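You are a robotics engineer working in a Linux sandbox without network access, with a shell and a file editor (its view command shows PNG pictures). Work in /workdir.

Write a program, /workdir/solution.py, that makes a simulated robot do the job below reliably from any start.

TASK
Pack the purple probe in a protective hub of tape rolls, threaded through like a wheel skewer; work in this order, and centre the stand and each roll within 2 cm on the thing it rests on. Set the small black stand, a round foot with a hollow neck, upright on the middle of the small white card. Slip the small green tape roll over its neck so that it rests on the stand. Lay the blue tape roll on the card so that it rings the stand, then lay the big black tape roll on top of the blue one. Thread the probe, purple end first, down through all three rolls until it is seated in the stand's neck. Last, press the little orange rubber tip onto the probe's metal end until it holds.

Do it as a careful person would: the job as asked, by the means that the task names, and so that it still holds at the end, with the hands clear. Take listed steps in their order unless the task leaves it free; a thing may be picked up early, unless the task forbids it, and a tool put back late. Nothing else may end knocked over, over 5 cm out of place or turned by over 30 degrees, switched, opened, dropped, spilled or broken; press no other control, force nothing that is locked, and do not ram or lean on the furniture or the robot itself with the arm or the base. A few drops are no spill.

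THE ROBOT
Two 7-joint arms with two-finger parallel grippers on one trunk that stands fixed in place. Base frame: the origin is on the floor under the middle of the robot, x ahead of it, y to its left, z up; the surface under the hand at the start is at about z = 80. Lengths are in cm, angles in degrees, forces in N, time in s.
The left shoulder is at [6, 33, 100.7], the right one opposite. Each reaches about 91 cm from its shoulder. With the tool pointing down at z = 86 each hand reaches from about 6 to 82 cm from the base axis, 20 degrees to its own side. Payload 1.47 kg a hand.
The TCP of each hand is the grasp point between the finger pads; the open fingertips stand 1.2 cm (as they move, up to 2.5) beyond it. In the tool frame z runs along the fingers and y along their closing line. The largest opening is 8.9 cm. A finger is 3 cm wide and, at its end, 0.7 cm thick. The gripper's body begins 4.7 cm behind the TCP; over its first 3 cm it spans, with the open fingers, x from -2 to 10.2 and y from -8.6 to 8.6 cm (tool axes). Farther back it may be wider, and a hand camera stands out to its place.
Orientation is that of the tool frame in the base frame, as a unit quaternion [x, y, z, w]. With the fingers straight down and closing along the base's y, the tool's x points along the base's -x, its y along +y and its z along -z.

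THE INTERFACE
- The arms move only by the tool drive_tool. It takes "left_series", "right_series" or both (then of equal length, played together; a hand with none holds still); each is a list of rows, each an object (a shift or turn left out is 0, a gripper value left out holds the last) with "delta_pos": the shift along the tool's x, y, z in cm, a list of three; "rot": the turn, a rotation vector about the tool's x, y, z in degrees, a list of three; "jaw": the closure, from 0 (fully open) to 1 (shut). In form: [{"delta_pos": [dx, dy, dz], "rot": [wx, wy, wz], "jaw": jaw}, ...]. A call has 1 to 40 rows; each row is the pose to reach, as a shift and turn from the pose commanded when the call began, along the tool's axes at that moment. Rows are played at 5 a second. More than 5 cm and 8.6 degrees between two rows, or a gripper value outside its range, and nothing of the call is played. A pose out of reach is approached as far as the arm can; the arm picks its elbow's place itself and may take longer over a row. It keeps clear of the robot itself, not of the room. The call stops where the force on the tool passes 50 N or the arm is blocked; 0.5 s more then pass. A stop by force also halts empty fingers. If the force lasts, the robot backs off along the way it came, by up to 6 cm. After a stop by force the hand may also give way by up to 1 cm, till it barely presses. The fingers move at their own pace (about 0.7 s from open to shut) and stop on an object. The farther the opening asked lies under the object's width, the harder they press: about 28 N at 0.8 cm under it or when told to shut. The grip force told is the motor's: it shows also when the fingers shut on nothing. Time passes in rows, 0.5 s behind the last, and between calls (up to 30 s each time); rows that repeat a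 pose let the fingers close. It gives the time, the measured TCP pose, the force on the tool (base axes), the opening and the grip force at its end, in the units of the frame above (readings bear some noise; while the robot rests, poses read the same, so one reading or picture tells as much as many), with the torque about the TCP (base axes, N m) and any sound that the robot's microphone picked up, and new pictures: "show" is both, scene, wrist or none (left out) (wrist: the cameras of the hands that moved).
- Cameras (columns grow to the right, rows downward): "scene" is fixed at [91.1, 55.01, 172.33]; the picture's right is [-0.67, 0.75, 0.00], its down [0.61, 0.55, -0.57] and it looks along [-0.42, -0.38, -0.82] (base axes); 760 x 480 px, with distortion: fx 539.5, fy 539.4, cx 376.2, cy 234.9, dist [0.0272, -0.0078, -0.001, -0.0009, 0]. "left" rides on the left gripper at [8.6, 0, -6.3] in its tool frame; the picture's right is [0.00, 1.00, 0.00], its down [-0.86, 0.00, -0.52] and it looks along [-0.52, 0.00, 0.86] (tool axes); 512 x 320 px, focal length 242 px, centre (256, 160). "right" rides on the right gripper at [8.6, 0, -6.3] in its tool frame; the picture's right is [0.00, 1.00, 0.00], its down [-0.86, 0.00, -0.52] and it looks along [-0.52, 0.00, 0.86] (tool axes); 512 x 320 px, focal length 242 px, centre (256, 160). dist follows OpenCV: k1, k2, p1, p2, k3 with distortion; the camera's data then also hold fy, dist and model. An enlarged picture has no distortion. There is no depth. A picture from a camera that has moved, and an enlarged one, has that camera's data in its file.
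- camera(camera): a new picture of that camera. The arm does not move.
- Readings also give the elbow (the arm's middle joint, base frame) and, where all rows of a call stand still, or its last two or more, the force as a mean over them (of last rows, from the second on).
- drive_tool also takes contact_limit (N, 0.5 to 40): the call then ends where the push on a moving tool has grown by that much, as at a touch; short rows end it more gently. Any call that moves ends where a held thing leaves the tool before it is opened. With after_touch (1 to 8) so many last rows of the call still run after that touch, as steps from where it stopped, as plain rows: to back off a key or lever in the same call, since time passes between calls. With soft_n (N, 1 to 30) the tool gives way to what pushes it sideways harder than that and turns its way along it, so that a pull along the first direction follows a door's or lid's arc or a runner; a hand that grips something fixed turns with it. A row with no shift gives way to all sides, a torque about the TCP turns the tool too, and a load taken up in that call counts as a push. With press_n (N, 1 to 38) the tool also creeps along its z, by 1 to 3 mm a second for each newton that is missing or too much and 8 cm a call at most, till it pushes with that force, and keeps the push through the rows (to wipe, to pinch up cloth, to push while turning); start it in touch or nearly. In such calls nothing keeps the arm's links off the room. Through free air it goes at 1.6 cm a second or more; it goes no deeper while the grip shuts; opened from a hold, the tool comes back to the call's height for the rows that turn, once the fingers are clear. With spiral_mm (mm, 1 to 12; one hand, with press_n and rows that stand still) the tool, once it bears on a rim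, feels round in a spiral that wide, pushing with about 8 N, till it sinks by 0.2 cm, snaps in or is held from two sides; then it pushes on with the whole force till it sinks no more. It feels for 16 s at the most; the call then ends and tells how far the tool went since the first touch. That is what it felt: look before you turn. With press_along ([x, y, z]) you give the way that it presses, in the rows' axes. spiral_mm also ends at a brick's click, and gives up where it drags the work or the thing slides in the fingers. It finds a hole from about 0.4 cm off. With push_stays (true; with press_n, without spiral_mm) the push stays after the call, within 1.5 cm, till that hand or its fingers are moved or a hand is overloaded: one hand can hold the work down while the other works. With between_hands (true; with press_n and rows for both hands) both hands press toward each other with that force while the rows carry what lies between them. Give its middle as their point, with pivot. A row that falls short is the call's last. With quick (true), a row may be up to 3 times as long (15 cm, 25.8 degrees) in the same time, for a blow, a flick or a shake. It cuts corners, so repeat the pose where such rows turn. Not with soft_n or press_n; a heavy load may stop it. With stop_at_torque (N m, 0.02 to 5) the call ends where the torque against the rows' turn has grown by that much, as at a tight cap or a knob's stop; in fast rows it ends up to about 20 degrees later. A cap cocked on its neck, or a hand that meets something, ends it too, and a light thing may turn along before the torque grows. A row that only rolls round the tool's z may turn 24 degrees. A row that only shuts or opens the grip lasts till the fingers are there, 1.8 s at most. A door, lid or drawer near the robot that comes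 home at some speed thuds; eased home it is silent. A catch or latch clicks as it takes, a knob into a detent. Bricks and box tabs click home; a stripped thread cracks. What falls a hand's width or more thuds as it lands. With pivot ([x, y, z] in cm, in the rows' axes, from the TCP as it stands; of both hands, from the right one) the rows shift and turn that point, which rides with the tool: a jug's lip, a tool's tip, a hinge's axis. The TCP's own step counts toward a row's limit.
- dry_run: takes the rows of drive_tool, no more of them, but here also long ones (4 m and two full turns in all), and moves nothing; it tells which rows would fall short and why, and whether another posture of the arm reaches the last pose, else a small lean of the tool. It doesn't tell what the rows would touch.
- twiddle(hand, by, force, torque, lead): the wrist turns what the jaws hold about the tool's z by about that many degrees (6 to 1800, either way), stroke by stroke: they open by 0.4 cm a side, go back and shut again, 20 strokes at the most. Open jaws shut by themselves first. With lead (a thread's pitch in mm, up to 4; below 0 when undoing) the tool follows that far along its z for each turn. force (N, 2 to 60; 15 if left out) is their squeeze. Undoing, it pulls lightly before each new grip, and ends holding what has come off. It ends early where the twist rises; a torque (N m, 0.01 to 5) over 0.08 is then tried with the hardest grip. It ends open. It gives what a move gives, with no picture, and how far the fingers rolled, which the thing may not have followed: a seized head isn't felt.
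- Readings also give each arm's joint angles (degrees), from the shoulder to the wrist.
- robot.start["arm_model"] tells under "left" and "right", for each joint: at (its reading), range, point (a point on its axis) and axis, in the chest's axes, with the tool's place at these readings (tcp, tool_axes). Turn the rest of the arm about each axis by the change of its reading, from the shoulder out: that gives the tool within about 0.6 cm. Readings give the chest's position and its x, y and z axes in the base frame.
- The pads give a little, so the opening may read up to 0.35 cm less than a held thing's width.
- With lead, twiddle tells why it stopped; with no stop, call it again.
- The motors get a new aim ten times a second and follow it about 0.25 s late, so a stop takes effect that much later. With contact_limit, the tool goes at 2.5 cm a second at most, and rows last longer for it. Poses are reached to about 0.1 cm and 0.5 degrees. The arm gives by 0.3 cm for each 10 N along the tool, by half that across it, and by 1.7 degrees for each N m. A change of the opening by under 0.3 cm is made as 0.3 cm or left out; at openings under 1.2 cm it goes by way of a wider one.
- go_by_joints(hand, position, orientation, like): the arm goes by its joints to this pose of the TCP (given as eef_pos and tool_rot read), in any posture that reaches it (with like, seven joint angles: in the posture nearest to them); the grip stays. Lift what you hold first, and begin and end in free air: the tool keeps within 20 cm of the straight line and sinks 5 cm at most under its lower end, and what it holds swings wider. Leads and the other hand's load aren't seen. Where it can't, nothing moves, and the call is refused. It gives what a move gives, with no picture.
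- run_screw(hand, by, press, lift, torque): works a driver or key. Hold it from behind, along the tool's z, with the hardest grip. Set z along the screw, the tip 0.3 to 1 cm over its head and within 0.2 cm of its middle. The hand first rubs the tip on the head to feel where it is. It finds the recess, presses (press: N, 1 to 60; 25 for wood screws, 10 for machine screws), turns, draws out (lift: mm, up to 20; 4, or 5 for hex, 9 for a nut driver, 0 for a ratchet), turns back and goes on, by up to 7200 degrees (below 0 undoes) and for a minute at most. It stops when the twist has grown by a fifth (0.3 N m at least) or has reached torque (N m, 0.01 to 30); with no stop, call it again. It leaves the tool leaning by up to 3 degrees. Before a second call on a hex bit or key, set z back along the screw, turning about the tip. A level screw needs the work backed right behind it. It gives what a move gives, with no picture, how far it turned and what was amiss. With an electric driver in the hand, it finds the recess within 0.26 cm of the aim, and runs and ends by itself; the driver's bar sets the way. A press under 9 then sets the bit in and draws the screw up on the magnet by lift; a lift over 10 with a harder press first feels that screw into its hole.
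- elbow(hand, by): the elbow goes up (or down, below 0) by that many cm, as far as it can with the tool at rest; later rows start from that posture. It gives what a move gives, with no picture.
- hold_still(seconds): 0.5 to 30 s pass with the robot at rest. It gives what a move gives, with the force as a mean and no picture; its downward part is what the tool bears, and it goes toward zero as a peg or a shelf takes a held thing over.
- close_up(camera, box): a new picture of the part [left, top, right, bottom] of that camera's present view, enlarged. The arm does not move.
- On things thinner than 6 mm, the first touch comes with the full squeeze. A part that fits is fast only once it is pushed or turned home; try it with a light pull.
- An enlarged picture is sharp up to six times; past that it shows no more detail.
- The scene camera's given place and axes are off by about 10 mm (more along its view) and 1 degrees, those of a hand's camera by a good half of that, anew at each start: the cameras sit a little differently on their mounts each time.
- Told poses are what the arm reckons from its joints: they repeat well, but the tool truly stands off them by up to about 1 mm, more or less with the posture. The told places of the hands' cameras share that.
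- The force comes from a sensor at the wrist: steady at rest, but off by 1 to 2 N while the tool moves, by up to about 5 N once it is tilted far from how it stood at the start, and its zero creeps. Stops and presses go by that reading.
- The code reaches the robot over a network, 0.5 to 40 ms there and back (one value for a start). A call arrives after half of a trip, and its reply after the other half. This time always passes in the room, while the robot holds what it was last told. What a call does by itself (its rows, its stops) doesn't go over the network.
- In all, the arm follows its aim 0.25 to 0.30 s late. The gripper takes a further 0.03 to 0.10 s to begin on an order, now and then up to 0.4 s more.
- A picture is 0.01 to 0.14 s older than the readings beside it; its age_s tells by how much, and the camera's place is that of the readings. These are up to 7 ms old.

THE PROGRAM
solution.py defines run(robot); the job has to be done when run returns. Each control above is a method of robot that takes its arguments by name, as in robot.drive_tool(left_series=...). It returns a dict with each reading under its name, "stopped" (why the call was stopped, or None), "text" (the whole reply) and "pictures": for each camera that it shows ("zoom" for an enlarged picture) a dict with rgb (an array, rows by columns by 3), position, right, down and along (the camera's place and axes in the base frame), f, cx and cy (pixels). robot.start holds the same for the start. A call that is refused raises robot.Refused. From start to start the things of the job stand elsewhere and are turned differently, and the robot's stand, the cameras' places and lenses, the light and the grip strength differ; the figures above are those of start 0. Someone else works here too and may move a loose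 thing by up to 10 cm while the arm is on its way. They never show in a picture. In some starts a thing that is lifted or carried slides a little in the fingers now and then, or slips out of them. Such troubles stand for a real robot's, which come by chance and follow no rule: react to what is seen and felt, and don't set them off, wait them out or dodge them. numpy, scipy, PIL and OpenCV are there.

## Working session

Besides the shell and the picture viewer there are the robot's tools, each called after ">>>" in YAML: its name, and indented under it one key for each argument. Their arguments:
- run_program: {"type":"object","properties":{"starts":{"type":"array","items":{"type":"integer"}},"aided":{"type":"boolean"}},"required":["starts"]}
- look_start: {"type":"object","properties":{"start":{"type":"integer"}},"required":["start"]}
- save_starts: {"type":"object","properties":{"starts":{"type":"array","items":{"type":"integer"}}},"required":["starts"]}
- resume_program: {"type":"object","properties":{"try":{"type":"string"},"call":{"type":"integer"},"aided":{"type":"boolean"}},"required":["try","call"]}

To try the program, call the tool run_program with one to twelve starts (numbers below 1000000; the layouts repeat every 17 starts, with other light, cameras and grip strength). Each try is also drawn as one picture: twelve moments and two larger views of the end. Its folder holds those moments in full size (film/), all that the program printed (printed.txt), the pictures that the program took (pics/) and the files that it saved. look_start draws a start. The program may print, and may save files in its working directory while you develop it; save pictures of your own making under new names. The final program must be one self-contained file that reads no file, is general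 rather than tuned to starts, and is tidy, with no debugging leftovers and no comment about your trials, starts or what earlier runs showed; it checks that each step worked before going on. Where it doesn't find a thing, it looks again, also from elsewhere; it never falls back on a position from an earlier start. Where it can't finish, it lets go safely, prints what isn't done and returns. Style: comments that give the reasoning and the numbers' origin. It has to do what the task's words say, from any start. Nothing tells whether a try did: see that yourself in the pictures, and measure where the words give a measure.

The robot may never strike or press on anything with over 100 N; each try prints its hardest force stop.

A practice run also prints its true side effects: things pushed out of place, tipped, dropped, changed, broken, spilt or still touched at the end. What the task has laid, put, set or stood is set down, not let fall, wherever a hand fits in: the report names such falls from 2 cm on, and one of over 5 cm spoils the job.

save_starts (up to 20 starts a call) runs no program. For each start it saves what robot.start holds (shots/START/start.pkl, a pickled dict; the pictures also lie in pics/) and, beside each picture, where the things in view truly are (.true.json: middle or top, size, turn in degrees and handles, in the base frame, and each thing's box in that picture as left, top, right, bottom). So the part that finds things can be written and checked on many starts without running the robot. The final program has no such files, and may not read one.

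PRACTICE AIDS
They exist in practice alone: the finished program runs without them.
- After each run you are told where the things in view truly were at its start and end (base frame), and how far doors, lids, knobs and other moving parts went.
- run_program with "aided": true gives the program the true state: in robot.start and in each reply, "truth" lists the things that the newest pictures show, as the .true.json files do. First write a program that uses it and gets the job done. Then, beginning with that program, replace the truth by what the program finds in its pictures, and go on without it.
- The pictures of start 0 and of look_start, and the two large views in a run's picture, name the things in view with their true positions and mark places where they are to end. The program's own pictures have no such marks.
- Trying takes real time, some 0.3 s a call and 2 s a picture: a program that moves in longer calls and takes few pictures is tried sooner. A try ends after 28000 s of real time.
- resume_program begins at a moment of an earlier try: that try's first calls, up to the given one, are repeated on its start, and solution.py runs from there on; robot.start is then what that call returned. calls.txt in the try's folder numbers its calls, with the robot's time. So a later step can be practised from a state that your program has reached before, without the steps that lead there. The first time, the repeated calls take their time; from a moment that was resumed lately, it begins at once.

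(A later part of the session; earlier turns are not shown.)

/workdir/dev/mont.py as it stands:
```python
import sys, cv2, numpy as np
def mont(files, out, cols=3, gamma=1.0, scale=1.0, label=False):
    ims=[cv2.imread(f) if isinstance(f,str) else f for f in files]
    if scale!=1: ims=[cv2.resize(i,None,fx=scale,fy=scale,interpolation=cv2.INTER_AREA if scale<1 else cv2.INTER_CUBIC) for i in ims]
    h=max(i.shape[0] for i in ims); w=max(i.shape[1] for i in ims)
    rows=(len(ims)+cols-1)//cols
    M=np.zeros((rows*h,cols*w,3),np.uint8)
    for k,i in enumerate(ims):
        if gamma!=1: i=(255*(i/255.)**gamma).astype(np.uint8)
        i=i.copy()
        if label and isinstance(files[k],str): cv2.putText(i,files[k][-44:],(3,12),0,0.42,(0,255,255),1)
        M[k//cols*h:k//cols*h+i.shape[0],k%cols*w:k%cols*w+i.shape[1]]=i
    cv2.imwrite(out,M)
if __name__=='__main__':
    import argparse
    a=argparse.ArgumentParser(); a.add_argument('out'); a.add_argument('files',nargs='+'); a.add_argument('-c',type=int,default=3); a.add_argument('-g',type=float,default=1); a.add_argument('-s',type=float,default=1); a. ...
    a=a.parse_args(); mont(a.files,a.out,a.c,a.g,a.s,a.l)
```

```bash
cd /workdir; cat dev/src/g_job.py; cat dev/hook.py; cat dev/build.py; cat dev/lg.sh
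```

```text
# ---------------------------------------------------------------------------- the job

TOUCH = 3.0  # a push that is felt for sure: the reading is off by 1 to 2 N while the tool moves
WELL = 0.8  # height of the floor of the stand's neck
SPIGOT = 1.0  # how far the probe's end goes into the rubber tip
TRIES = 6


class Job(Cell):
    """Picking, placing, and the steps of the job."""

    def __init__(self, robot):
        super().__init__(robot)
        self.busy = self.left  # the arm that last handled a thing
        self.taken_from = None

    # -- picking

    def grasps(self, thing):
        """Tool poses in which the thing can be held, with what each costs beyond reach and room."""
        grip, pose = thing.grip, thing.pose
        reach = finger_reach(grip.width)
        if angle(pose.axis, UP) > 55:
            # A thing on its side is taken with the camera toward its upper end and the hand leaning
            # that way, so that the hand slopes down, camera on top, once the thing is upright. It
            # lies in the pads' lowest corner, which then stays 0.15 cm over the bench.
            slope = 90 - angle(pose.axis, UP)
            for tilt in (-25, -33):
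                R = attitude(heading(pose.axis) + 180, tilt)
                lowest = pose.along(grip.height)[2] - self.table - 0.15
                inset = np.array([0.9, 0, 0.3]) * min(lowest / ((R @ [0.9, 0, 0.3]) @ -UP), 2)
                yield Pose(pose.along(grip.height) - R @ ([1.5, 0, reach] - inset), R), abs(tilt + 25 - slope) / 20
            return
        for yaw, tilt, side in product(range(0, 360, 15), grip.tilts, {grip.offset, -grip.offset}):
            R = swing(UP, pose.axis) @ attitude(yaw, tilt)
            yield Pose(pose.along(grip.height) - R @ [0, side, reach - 1.15], R), abs(tilt) / 60

    def cheapest(self, options, skip=()):
        """The best of (arm, tool poses, skin, cost, result) by reach, room and turn of the hand."""
        rated = []
        for arm, poses, skin, cost, result in options:
            cost += norm(rotvec(arm.pose.R.T @ poses[0].R)) / 400
            room = min(self.room(pose.to_world(skin), skip) for pose in poses)
            if room > 0.15:
                rated.append((cost + 3 * max(1 - room / 2.5, 0) ** 2, arm, poses, result))
        best = np.inf, None
        for cost, arm, poses, result in sorted(rated, key=lambda option: option[0]):
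            if cost < best[0]:
                cost += max(arm.strain(arm.posture(pose)) for pose in poses)
                best = min(best, (cost, result), key=lambda option: option[0])
        if best[1] is None:
            raise Setback("there is no room for the hand")
        return best[1]

    def plan_grasp(self, thing, goal):
        """Choose the arm and the grasp; the arm has to reach the goal as well."""
        options = []
        for opening, penalty in ((thing.grip.opening, 0), (thing.grip.width + 1.0, 1)):
            skin = hand_skin(opening)
            for arm, (tool, cost) in product(self.arms, self.grasps(thing)):
                far = max(norm((place - arm.model_points[0])[:2]) for place in (tool.p, goal))
                poses = [tool, tool + -3 * tool.axis, tool + -9 * tool.axis]
                options.append((arm, poses, skin, cost + penalty + far / 15, (arm, tool, opening)))
        return self.cheapest(options, skip=[thing])

    def pick(self, thing, goal):
        """Take the thing and lift it off. It is measured from afar and again with the fingers
        just over it, since someone may move it meanwhile."""
        for _ in range(TRIES):
            if not thing.pose:
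                self.search(thing, self.lost_at)
            planned = thing.pose
            arm, tool, opening = self.plan_grasp(thing, goal)
            self.busy, grasp = arm, planned.inverse @ tool
            above = (thing.pose.to_world(thing.points) @ -tool.axis).max() + tool.along(2.5) @ tool.axis
            self.travel(arm, tool + -(8 + thing.radius / 2) * tool.axis)
            arm.jaw(opening)
            for back in (min(above + 0.8, 5), None):
                if not self.look(arm, thing):
                    self.lost_at, thing.pose = planned.p, None
                    break
                if norm(thing.middle() - thing.middle(planned)) > 1.5 or angle(thing.pose.axis, planned.axis) > 12:
                    break
                tool = thing.pose @ grasp
                if back:
                    arm.line(tool + -back * tool.axis, contact_limit=5)
                elif self.grab(arm, thing, tool):
                    return arm
            self.back_off(arm)
        raise Stuck(f"the {thing.name} could not be taken")

    def grab(self, arm, thing, tool):
        """The last of the way by feel, shut, and check by the opening that the thing is held."""
        opening = arm.width
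        if arm.feel(tool, 5) and norm(arm.pose.p - tool.p) > 0.4:
            return False
        arm.jaw(0)
        if abs(arm.width - thing.grip.width) > 0.4:
            arm.jaw(opening)
            return False
        arm.load, arm.grip, self.taken_from = thing, arm.pose.inverse @ thing.pose, thing.pose
        # Shutting has drawn the part between the pads to their middle.
        arm.grip.p[1] = np.sign(arm.grip.p[1]) * thing.grip.offset
        arm.drive(between(arm.pose, arm.pose + UP, 0.5) + between(arm.pose + UP, arm.pose + UP + -2 * tool.axis, 1))
        return True

    def back_off(self, arm, distance=9.0):
        """Draw the empty fingers straight back till the camera overlooks what they left."""
        here = arm.pose
        arm.line(here + -min(distance, max(self.table + 24 - here.p[2], 0) / -here.axis[2]) * here.axis)

    # -- placing

    def holding(self, arm, base, yaw, axis=UP):
        """The tool pose that stands the load on that point, along that axis."""
        R = swing(UP, axis) @ attitude(yaw) @ swing(arm.grip.axis, -UP)
        return Pose(base - R @ arm.grip.p, R)

    def plan_yaw(self, arm, base, lift, hub):
        skin = hand_skin(arm.width + 1)
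        options = [(arm, [self.holding(arm, base + up * UP, yaw) for up in (0, lift + 4)], skin, 0, [yaw])
                   for yaw in range(0, 360, 15)]
        return self.cheapest(options, skip=hub)[0]

    def look_in_hand(self, arm):
        """Measure how the load sits now. It can only slide along the pads and turn between them."""
        thing, tool = arm.load, arm.pose
        expected = tool @ arm.grip
        view = arm.snap(expected.to_world(thing.points))
        slack = [0.4, 0.05, 0.4, 1.5, 5, 1.5]
        pose, share = fit(thing, expected, [view], slack, axes=tool.R)
        if share < 0.72:
            for drop, turn in product((0, 0.8, 1.6), (0, -10, 10, -22, 22)):
                about_pads = Pose(tool.along(1.5) - drop * UP, tool.R @ rot([0, turn, 0])) @ Pose(tool.along(1.5), tool.R).inverse
                found = fit(thing, about_pads @ expected, [view], slack, axes=tool.R)
                pose, share = found if found[1] > share + 0.05 else (pose, share)
        if share < 0.45:
            raise Setback(f"the {thing.name} is not to be made out in the fingers")
        arm.grip = tool.inverse @ pose

    def inspect_support(self, arm, support, hover):
        """Stop near the hover pose, where the load doesn't hide the support, and measure that."""
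        skin = self.skin(arm)
        level = rot([0, 0, yaw_and_lean(hover.R)[0]])
        shifts = sorted(product((0, 3, 6, -3, -6), (0, 3, -3, 6, -6, 9, -9), (0, 3, 6)), key=lambda s: norm(np.array(s)))
        rated = []
        for pose in (hover + level @ shift for shift in shifts):
            camera = arm.camera(pose)
            places = trace(camera, support.pose.to_world(support.outlines[0].points), 24)[0]
            share = camera.shows(places, support, support.pose).mean()
            if self.room(pose.to_world(skin)) > 0.7 and arm.strain(arm.posture(pose)) < np.inf:
                rated.append((share, pose))
                if share > 0.9:
                    break
        self.travel(arm, max(rated, key=lambda option: option[0])[1] if rated else hover)
        if not self.look(arm, support):
            self.travel(arm, hover + 10 * UP)
            if not self.look(arm, support):
                self.lost_at, support.pose = support.pose.p, None
                raise Setback(f"the {support.name} is not where it was")

    def hover(self, arm, support, seat, lift, hub):
        """Bring the load upright over its seat on the support, `lift` higher; gives the hand's yaw."""
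        for _ in range(3):
            planned = support.pose
            yaw = self.plan_yaw(arm, planned.along(seat), lift, hub)
            self.inspect_support(arm, support, self.holding(arm, planned.along(seat) + lift * UP, yaw))
            if norm(support.pose.p - planned.p) < 1.5:
                break
        base = support.pose.along(seat) + lift * UP
        for _ in range(4):
            self.travel(arm, self.holding(arm, base, yaw))
            if arm.load is not self.stand:
                self.look_in_hand(arm)
            if norm((arm.pose @ arm.grip).p - base) < 0.8 and angle((arm.pose @ arm.grip).axis, UP) < 4:
                return yaw
        raise Setback(f"the {arm.load.name} keeps shifting in the fingers")

    def release(self, arm):
        """Open a little, so as to push nothing beside the fingers, and draw back."""
        thing, arm.load = arm.load, None
        thing.pose = arm.pose @ arm.grip
        arm.jaw(arm.width + (0.7 if thing.grip.offset else 1.6))
        self.back_off(arm)

    def set_down(self, arm, support, seat, lift, hub, gap=0.4):
        """Lower the load onto its seat by feel; let go only if it touches no more than `gap` over it."""
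        thing = arm.load
        for _ in range(4):
            yaw = self.hover(arm, support, seat, lift, hub)
            base = support.pose.along(seat)
            arm.line(self.holding(arm, base + lift * UP, yaw))
            touched = arm.feel(arm.pose + -(lift + 1.2) * UP, TOUCH)
            if touched and (arm.pose @ arm.grip).p[2] < base[2] + gap:
                self.release(arm)
                thing.pose = Pose([*thing.pose.p[:2], base[2]])
                return
            arm.line(self.holding(arm, base + lift * UP, yaw))
        raise Setback(f"the {thing.name} does not go down onto the {support.name}")

    def put_back(self, arm):
        """Set the load down again as it was found."""
        tool = self.taken_from @ arm.grip.inverse
        self.travel(arm, tool + 3.5 * UP)
        arm.feel(tool + -0.7 * UP, TOUCH)
        thing = arm.load
        self.release(arm)
        thing.pose = self.taken_from

    # -- the steps

    def rests_on(self, thing, support, seat, off_centre, tilt=3.5):
        """Whether the thing is seen to rest on its seat, upright and centred."""
        arm = self.busy
        if not (thing.pose and self.look(arm, thing)):
            thing.pose = None
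            return False
        miss = thing.pose.p - support.pose.along(seat)
        return norm(miss[:2]) < off_centre and abs(miss[2]) < 0.4 and angle(thing.pose.axis, UP) < tilt

    def attempt(self, action, check):
        """Repeat the action till the check holds, tidying up after each setback."""
        for _ in range(TRIES):
            try:
                if self.busy.load:
                    self.put_back(self.busy)
                action()
                if check():
                    return
            except Setback as setback:
                print(f"{setback}; trying again")
        raise Stuck("too many attempts came to nothing")

    def stack(self, thing, support, seat, lift, off_centre, gap=0.4, tilt=3.5):
        """Put the thing on the support's axis, `seat` over the support's base."""
        hub = self.things[:self.things.index(thing)]

        def action():
            if not support.pose:
                self.search(support, self.lost_at)
            self.set_down(self.pick(thing, support.pose.p), support, seat, lift, hub, gap)

        self.attempt(action, lambda: self.rests_on(thing, support, seat, off_centre, tilt))

    def set_stand(self):
        self.stack(self.stand, self.card, seat=0.1, lift=3.0, off_centre=1.0)

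    def slip_green(self):
        # Its core meets the foot's cone 1.3 cm up. It comes in 1 cm over the neck.
        self.stack(self.green, self.stand, seat=1.3, lift=5.2, off_centre=0.7, gap=0.6, tilt=8)

    def lay_blue(self):
        # No finger fits between the two rolls: the inner one lands on the green roll while the blue
        # one still has 1.5 cm to go.
        self.stack(self.blue, self.stand, seat=0.0, lift=6.5, off_centre=0.7, gap=1.9)

    def lay_black(self):
        self.stack(self.black, self.stand, seat=self.blue.height, lift=4.0, off_centre=1.0)

    def thread_probe(self):
        # It comes in 1 cm over the black roll, and may lean 5 degrees in the neck.
        self.stack(self.probe, self.stand, seat=WELL, lift=7.5, off_centre=0.6, gap=0.7, tilt=8)

    def press_tip(self):
        self.attempt(lambda: self.press_on(self.pick(self.tip, self.probe.pose.p)), self.tip_is_on)

    def measure_probe(self, arm, yaw):
        """Measure the seated probe from two sides, since one view tells little along its line of
        sight. It stands upright on its flat foot. From 1.8 cm over it the camera sees past the tip."""
        probe, views = self.probe, []
        upper = probe.points[probe.points[:, 2] > BARREL - 2]
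        over = probe.top() + 1.8 * UP
        aside = min((yaw - 75, yaw + 75), key=lambda turned: arm.strain(arm.posture(self.holding(arm, over, turned))))
        for turn in (aside, yaw):
            self.travel(arm, self.holding(arm, over, turn))
            views.append(arm.snap(probe.pose.to_world(upper)))
        pose, share = fit(probe, Pose(self.stand.pose.along(WELL)), views, [0.5, 0.5, 0.02, 0.3, 0.3, 0.1])
        if share < 0.5:
            raise Setback("the probe's end is not to be made out")
        probe.pose = pose

    def press_on(self, arm):
        """Line the held tip up over the probe's end, and push it home."""
        probe, hub = self.probe, self.things[:-1]
        yaw = self.plan_yaw(arm, probe.top(), 2, hub)
        self.measure_probe(arm, yaw)
        for shift in (0, 0.12, -0.12, 0.24, -0.24):
            self.look_in_hand(arm)
            arm.line_up(self.holding(arm, probe.top() + shift * arm.pose.R[:, 0] + 0.25 * UP, yaw))
            arm.line(arm.pose + -3.5 * UP, step=0.15, contact_limit=11)
            self.look_in_hand(arm)
            sunk = (probe.top() - (arm.pose @ arm.grip).p)[2]
            if sunk > 0.4:
                arm.line(arm.pose + -2 * UP, step=0.15, contact_limit=16)
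                self.release(arm)
                return
            arm.line(arm.pose + 1.0 * UP)
        raise Setback("the rubber tip does not go onto the probe")

    def tip_is_on(self):
        return self.rests_on(self.tip, self.probe, self.probe.height - SPIGOT, 0.6, tilt=15)

    def let_go(self):
        """Set down whatever is still held, and take both hands away."""
        for arm in self.arms:
            for action in ([self.put_back] if arm.load else []) + [self.park]:
                try:
                    action(arm)
                except Setback as setback:
                    print(setback)


def run(robot):
    job = Job(robot)
    steps = [("find the things", job.survey),
             ("set the stand on the card", job.set_stand),
             ("slip the green roll over its neck", job.slip_green),
             ("lay the blue roll round the stand", job.lay_blue),
             ("lay the black roll on the blue one", job.lay_black),
             ("seat the probe in the neck", job.thread_probe),
             ("press the rubber tip onto the probe", job.press_tip)]
    try:
        while steps:
            steps[0][1]()
            print("done:", steps.pop(0)[0])
    except (Stuck, Setback, robot.Refused) as reason:
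        print(f"Stopped: {reason}. Not done: {'; '.join(name for name, _ in steps)}.")
    job.let_go()


# ======================= development hook (not part of the final program)
import pickle as _pickle, time as _time
_NAMES=dict(zip(['card','stand','green roll','blue roll','black roll','probe','rubber tip'],['test log card','probe stand','insulating tape','masking tape','duct tape','touch probe','rubber tip']))
_S=dict(T={},n=0,job=None,fits=[],calls=0)
_log=open('log.txt','w')
def _p(*a): print('%6.1f'%(_S['job'].reply['time_s'] if _S['job'] else 0),'c%d'%_S['calls'],*a,file=_log,flush=True)
np.set_printoptions(suppress=True,precision=2,linewidth=200)
class _Robot:
    def __init__(s,r): s.r=r; s.start=r.start; s.Refused=r.Refused
    def __getattr__(s,k):
        f=getattr(s.r,k)
        def g(**kw):
            r=f(**kw); _S['calls']+=1
            for t in r.get('truth') or []: _S['T'][t['name']]=t
            if k in('drive_tool','go_by_joints'):
                h=kw.get('hand') or [x for x in kw if x.endswith('series')][0][:-7]; rows=kw.get(h+'_series',[])
                print('%6.1f'%r['time_s'],'c%d'%_S['calls'],'    mv',h[0],len(rows),' '.join('%s=%s'%(k[:7],v) for k,v in kw.items() if k in('contact_limit','press_n','spiral_mm')),np.array(r[h+'_eef_pos']),'w',r[h+'_width'],'F',np.array(r[h+'_force']).round(1),'J',np.array(r[h+'_joint angles']).round().astype(int),(r['stopped'] or '')[:100].replace('the force on the tool changed by as much as was asked','TOUCH'),file=_log,flush=True)
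            return r
        return g
_snap=Arm.snap
def _snap2(s,points=None):
    v=_snap(s,points); _S['n']+=1; v.n=_S['n']; v.T=dict(_S['T']); v.tool=s.pose
    d=dict(rgb=np.clip(v.rgb/s.gains+.5,0,255).astype(np.uint8),gains=s.gains,pose=(v.pose.p,v.pose.R),f=v.focal,c=v.centre+.5,tool=(s.pose.p,s.pose.R),width=s.width,T=v.T,arm=s.name,
           blockers=[(b.boxes,b.tubes,p.p,p.R) for b,p in v.blockers])
    _pickle.dump(d,open('v%03d.pkl'%v.n,'wb')); return v
Arm.snap=_snap2
_fit=fit
def fit(thing,seed,views,slack,reach=0.6,axes=np.eye(3)):
    import sys
    pose,q=_fit(thing,seed,views,slack,reach,axes); who=sys._getframe(1).f_code.co_name
    if who=='<genexpr>': who=sys._getframe(2).f_code.co_name
    v=views[-1]; t=v.T.get(_NAMES[thing.name]); m=thing.middle(pose)
    _S['fits'].append(dict(n=v.n,name=thing.name,who=who,seed=(seed.p,seed.R),pose=(pose.p,pose.R),q=q,slack=list(slack),axes=axes))
    if who not in('card_edges','spot','<lambda>','sorted') or 0:
        _p('  fit v%d'%v.n,who,thing.name,'q %.2f'%q,m,'tilt %.1f'%angle(pose.axis,UP),'moved',m-thing.middle(seed),('ERR %s ttilt %s'%(m-t['centre'],t.get('tilt'))) if t else '')
    return pose,q
def _trace(cls,name):
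    f=getattr(cls,name)
    def g(s,*a,**k):
        _p('>',name,*[getattr(x,'name','') for x in a]); t=_time.process_time()
        try: r=f(s,*a,**k)
        except Exception as e: _p('<',name,'RAISED',repr(e)); raise
        if name in('calibrate',): _p('   mount',a[0].mount.p,rotvec(a[0].mount.R),'table %.2f'%s.table)
        if name=='plan_grasp': _p('   grasp',r[0].name,r[1].p,np.array(yaw_and_lean(r[1].R)[0]),yaw_and_lean(r[1].R)[1],r[2],'cpu %.1f'%(_time.process_time()-t))
        if name=='find_fixtures' and s.fixtures: _p('   knob',s.fixtures[0][1].p)
        if name in('rests_on','plan_yaw','grab'): _p('   ->',r)
        return r
    setattr(cls,name,g)
for _n in 'calibrate search find_fixtures plan_grasp pick grab plan_yaw inspect_support release set_down put_back rests_on press_on park'.split(): _trace(Job,_n)
def _P(p): return None if p is None else (p.p,p.R)
def _dump(s):
    d=dict(table=s.table,knob=s.fixtures[0][1].p if s.fixtures else None,things=[_P(t.pose) for t in s.things],busy=s.busy.name,taken=_P(s.taken_from),
           arms=[(_P(a.mount),a.load.name if a.load else None,_P(a.grip)) for a in s.arms],reply={k:v for k,v in s.reply.items() if k!='pictures'})
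    _pickle.dump(d,open('state_c%03d.pkl'%_S['calls'],'wb'))
def _dumping(name):
    f=getattr(Job,name)
    def g(s,*a,**k): _dump(s); return f(s,*a,**k)
    setattr(Job,name,g)
for _n in 'pick set_down press_on'.split(): _dumping(_n)
def resumed(robot,run,call):
    class R: pass
    r=_Robot(robot); r.start=_pickle.load(open('/workdir/runs/%s/start.pkl'%run,'rb')); _pickle.dump(r.start,open('start.pkl','wb'))
    job=Job(r); d=_pickle.load(open('/workdir/runs/%s/state_c%03d.pkl'%(run,call),'rb')); Q=lambda t: None if t is None else Pose(*t)
    job.reply=d['reply']; job.table=d['table']; job.fixtures=[(so,po+d['knob']) for so,po in FIXTURES]; _S['calls']=call
    for t,p in zip(job.things,d['things']): t.pose=Q(p)
    for a,(m,l,g) in zip(job.arms,d['arms']): a.mount,a.grip,a.load=Q(m),Q(g),{t.name:t for t in job.things}.get(l)
    job.busy=getattr(job,d['busy']); job.taken_from=Q(d['taken']); return job
_init=Job.__init__
def _init2(s,r): _init(s,r); _S['job']=s
Job.__init__=_init2
_run=run
def run(robot):
    _pickle.dump(robot.start,open('start.pkl','wb'))
    try: _run(_Robot(robot))
    finally: _pickle.dump(_S['fits'],open('fits.pkl','wb')); _log.close()
import glob,sys
src=''.join(open(f).read() for f in sorted(glob.glob('/workdir/dev/src/[a-y]_*.py')))
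open('/workdir/dev/core.py','w').write(src)
if len(sys.argv)>1:
    extra=''.join(open(f).read() for f in sys.argv[1:] if f!='final')
    open('/workdir/solution.py','w').write(src+extra)
#!/bin/bash
# lg.sh run from-pattern count [m]
awk "/$2/{f=1} f" /workdir/runs/$1/log.txt | grep -v "> park" | { [ "$4" = m ] && cat || grep -v "    mv"; } | sed 's/  */ /g; s/\[ /[/g; s/ \]/]/g; s/stopped in row//; s/(.* hand)://; s/; the commanded.*//' | cut -c1-170 | head -${3:-40}
```

```bash
cd /workdir; cat dev/tools.py; cat dev/show.py; cat dev/refit.py; dev/lg.sh 015_start0 "pick rubber" 60 m
```

```text
import sys; sys.path.insert(0,'/workdir/dev')
from core import *
import pickle, json, glob
from mont import mont
NAMES=dict(zip(['card','stand','green roll','blue roll','black roll','probe','rubber tip'],['test log card','probe stand','insulating tape','masking tape','duct tape','touch probe','rubber tip']))
def truth_pose(th,T):
    t=T[NAMES[th.name]]; c=np.array(t['centre'],float)
    if th.name=='probe' and t['tilt']>60: R=swing(UP,-X)
    else: R=rot([0,0,t['yaw'] if th.name=='card' else 0])
    return Pose(c-R[:,2]*th.height/2,R)
def overlay(view,items,zoom=2,gamma=0.7,reach=0.1,crop=True):
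    im=np.clip(view.rgb[:,:,::-1],0,255); im=(255*(im/255)**gamma).astype(np.uint8)
    allp=np.vstack([view.project(p.to_world(o.points)) for th,p in items for o in th.outlines])
    if crop:
        c=(allp.min(0)+allp.max(0))/2; h=max((allp.max(0)-allp.min(0)).max()*0.58,8); zoom=200/h
        M=np.array([[zoom,0,200-zoom*c[0]],[0,zoom,200-zoom*c[1]]]); size=(400,400)
    else:
        M=np.array([[zoom,0,0],[0,zoom,0.]]); size=tuple(int(v) for v in view.size*zoom)
    im=cv2.warpAffine(im,M,size,flags=cv2.INTER_CUBIC)
    for th,p in items:
        for o in th.outlines:
            pl,n=trace(view,p.to_world(o.points)); ok=view.shows(pl,th,p)&(p.to_local(pl)[:,2]>o.root)
            for u,k in zip(view.project(pl)@M[:,:2].T+M[:,2],ok):
                if abs(u).max()<5000: cv2.circle(im,(int(u[0]*16),int(u[1]*16)),14,(0,255,255) if k else (0,0,255),-1,cv2.LINE_AA,4)
    return im
def label(im,*lines):
    for i,s in enumerate(lines): cv2.putText(im,s,(3,13+14*i),0,0.43,(0,0,0),3); cv2.putText(im,s,(3,13+14*i),0,0.43,(255,255,255),1)
    return im

def load_view(run,n):
    d=pickle.load(open('/workdir/runs/%s/v%03d.pkl'%(run,n),'rb'))
    R=d['pose'][1]
    pic=dict(rgb=d['rgb'],f=d['f'],cx=d['c'][0],cy=d['c'][1],position=d['pose'][0],right=R[:,0],down=R[:,1],along=R[:,2])
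    bl=[(Solid(boxes=b,tubes=t),Pose(p,R_)) for b,t,p,R_ in d['blockers']]
    v=View(pic,d['gains'],Pose(),bl); v.T=d['T']; v.tool=Pose(*d['tool']); v.width=d['width']; v.n=n; v.arm=d['arm']
    return v
def own(v,things):
    """swap pickled solids for the things' own ones"""
    out=[]
    for s,p in v.blockers:
        for th in things:
            if len(s.boxes)==len(th.solid.boxes) and (not s.tubes and not th.solid.tubes or s.tubes and th.solid.tubes and abs(s.tubes[0][1]-th.solid.tubes[0][1])<(0.7 if th.name in('rubber tip','probe') else 0.05) and abs(s.tubes[0][3]-th.solid.tubes[0][3])<0.02): s=th.solid
        out.append((s,p))
    v.blockers=out; return v
THINGS=make_things(); BY={t.name:t for t in THINGS}
def fits(run): return pickle.load(open('/workdir/runs/%s/fits.pkl'%run,'rb'))
def sheet(ims,cols,out='/workdir/pics/a.png'):
    h=max(i.shape[0] for i in ims); w=max(i.shape[1] for i in ims)
    M=np.zeros(((len(ims)+cols-1)//cols*h,cols*w,3),np.uint8)
    for k,i in enumerate(ims): M[k//cols*h:k//cols*h+i.shape[0],k%cols*w:k%cols*w+i.shape[1]]=i
    cv2.imwrite(out,M)
def show(run,n,k=0,crop=False,name=None):
    v=own(load_view(run,n),THINGS); f=[f for f in fits(run) if f['n']==n and name in(None,f['name'])]
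    if not f: return label(np.ascontiguousarray((255*np.clip(v.rgb[:,:,::-1]/255,0,1)**.7).astype(np.uint8)),'%s v%d'%(run,n))
    f=max(f,key=lambda f:f['q']) if k is None else f[k]
    return label(overlay(v,[(BY[f['name']],Pose(*f['pose']))],zoom=1,crop=crop),'%s v%d %s q%.2f'%(run,n,f['who'],f['q']))
# show.py [-c cols] run:n[,n..] ...
from tools import *
a=sys.argv[1:]; cols=3
if a[0]=='-c': cols=int(a[1]); a=a[2:]
sheet([show(s.split(':')[0],int(n),None) for s in a for n in s.split(':')[1].split(',')],cols)
# refit.py name who run...   : repeat logged fits with the present model
from tools import *
np.set_printoptions(suppress=True,precision=2,linewidth=200,floatmode='fixed',sign=' ')
name,who=sys.argv[1:3]; th=BY[name]; ims=[]
for run in sys.argv[3:]:
    done=set()
    for f in fits(run):
        if f['name']==name and f['who'] in who.split(',') and f['n'] not in done:
            done.add(f['n']); v=own(load_view(run,f['n']),THINGS)
            p,q=fit(th,Pose(*f['seed']),[v],f['slack'],axes=f['axes']); t=v.T.get(NAMES[name])
            print(run,'v%d'%f['n'],f['who'],'old q %.2f'%f['q'],th.middle(Pose(*f['pose']))-t['centre'],'new q %.2f'%q,th.middle(p)-t['centre'],'tilt %.1f/%s'%(angle(p.axis,UP),t['tilt']))
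            ims.append(label(overlay(v,[(th,p)],zoom=1,crop=False),'%s v%d q%.2f'%(run,f['n'],q)))
pickle.dump(ims,open('/tmp/ims.pkl','wb'))
 236.7 c135 > pick rubber tip 
 236.7 c135 > plan_grasp rubber tip 
 236.7 c135 grasp right [63. -1.79 82.8] -210.0 [-0. 0. 0.] 3.5 cpu 0.3
 239.2 c136 mv l 6 [54.98 16.97 105.95] w 3.19 F [-0.1 0.7 -0.3] J [-47 47 65 82 23 94 -105] 
 241.6 c137 mv l 0 [29.96 48.03 108.01] w 3.19 F [0.1 0.2 0.] J [-31 -38 -1 132 -1 87 -101] 
 246.9 c138 mv r 24 [62.99 -1.79 91.21] w 2.81 F [0.2 -0.4 -0.7] J [5 44 38 70 -27 74 72] 
 248.0 c139 mv r 2 [62.95 -1.76 91.24] w 3.52 F [-0.2 -0.3 -0.8] J [5 44 38 70 -27 74 72] 
 248.0 c140 fit v50 confirm rubber tip q 1.00 [63.02 -2.13 81.03] tilt 0.0 moved [0.02 -0.33 -0.] ERR [0.02 -0.13 -0.07] ttilt 0
 248.0 c140 fit v50 confirm rubber tip q 1.00 [62.99 -2.11 80.95] tilt 0.6 moved [-0.02 -0.31 -0.08] ERR [-0.01 -0.11 -0.15] ttilt 0
 251.1 c141 mv r 4 contact=5 [63.05 -2.13 85.41] w 3.52 F [0.1 0. -0.4] J [4 48 38 75 -29 67 73] 
 251.1 c142 fit v51 confirm rubber tip q 1.00 [63.05 -2.07 81.03] tilt 0.0 moved [0.02 0.06 -0.] ERR [0.05 -0.07 -0.07] ttilt 0
 251.1 c142 fit v51 confirm rubber tip q 1.00 [62.95 -2.02 80.9] tilt 2.4 moved [-0.07 0.1 -0.13] ERR [-0.05 -0.02 -0.2] ttilt 0
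 251.1 c142 > grab right rubber tip 
 254.0 c143 mv r 11 contact=5 [63.01 -2.07 82.74] w 3.52 F [-0.2 -0.4 -0.5] J [4 49 36 77 -30 64 75] 
 255.1 c144 mv r 2 [62.98 -2.09 82.83] w 1.56 F [0.3 -0.8 -0.5] J [4 49 36 76 -30 64 75] 
 256.6 c145 mv r 5 [63.03 -2.04 85.8] w 1.56 F [-0.3 -0.1 -0.5] J [5 47 36 75 -28 67 74] 
 256.6 c145 -> True
 256.6 c145 > press_on right
 256.6 c145 > plan_yaw right 
 256.6 c145 -> 150
 260.8 c146 mv r 17 [55.73 7.45 98.32] w 1.56 F [-0.2 -0.1 -0.5] J [10 45 52 63 -34 86 11] 
 263.5 c148 mv r 11 [55.64 7.61 98.28] w 1.56 F [0.2 -0.4 -0.8] J [16 42 40 63 -26 84 81] 
 263.5 c149 fit v53 measure_probe probe q 0.94 [55.85 7.55 87.22] tilt 0.0 moved [0.08 -0.1 0.01] ERR [0.05 -0.05 -0.08] ttilt 0
 263.5 c150 fit v54 look_in_hand rubber tip q 0.89 [55.55 7.57 96.47] tilt 0.4 moved [-0.13 -0.01 -0.01] ERR [-0.05 -0.03 -0.13] ttilt 0
 265.0 c151 mv r 2 [55.95 7.57 96.71] w 1.56 F [0.2 -0.8 -0.6] J [16 42 40 65 -26 81 82] 
 268.7 c152 mv r 24 contact=11 [55.97 7.64 95.55] w 1.56 F [0.2 -0.2 0.7] J [15 42 40 68 -26 78 82]  16  TOUCH
 268.7 c153 fit v55 look_in_hand rubber tip q 0.97 [55.87 7.61 93.7] tilt 2.2 moved [-0.02 -0.01 -0.04] ERR [-0.03 -0.09 -0.2] ttilt 0
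 271.8 c154 mv r 14 contact=16 [56. 7.75 95.43] w 1.56 F [-0.5 0.3 0.1] J [16 42 39 67 -26 79 82]  12  TOUCH
 271.8 c154 > release right
 272.9 c155 mv r 2 [55.97 7.71 95.41] w 3.17 F [-0.2 -0.2 -0.8] J [15 42 39 67 -25 79 82] 
 274.6 c156 mv r 6 [55.93 7.72 103.91] w 3.17 F [-0.3 0.1 -1.] J [22 44 37 48 -24 94 79] 
 274.6 c156 > rests_on rubber tip probe 
 274.6 c157 fit v56 confirm rubber tip q 1.00 [55.88 7.55 93.58] tilt 2.1 moved [-0.02 -0.16 -0.] ERR [-0.02 -0.15 -0.22] ttilt 0
 274.6 c157 fit v56 confirm rubber tip q 1.00 [55.93 7.53 93.67] tilt 0.1 moved [0.03 -0.19 0.09] ERR [0.03 -0.17 -0.13] ttilt 0
 274.6 c157 -> True
 275.6 c158 mv r 1 [55.08 7.65 106.05] w 3.17 F [0. -0.7 -0.6] J [23 43 37 46 -24 97 79] 
 279.9 c159 mv r 0 [29.97 -48.03 108.01] w 3.17 F [0. -0.3 -0.9] J [-31 -38 -1 131 -1 87 -101] 
```

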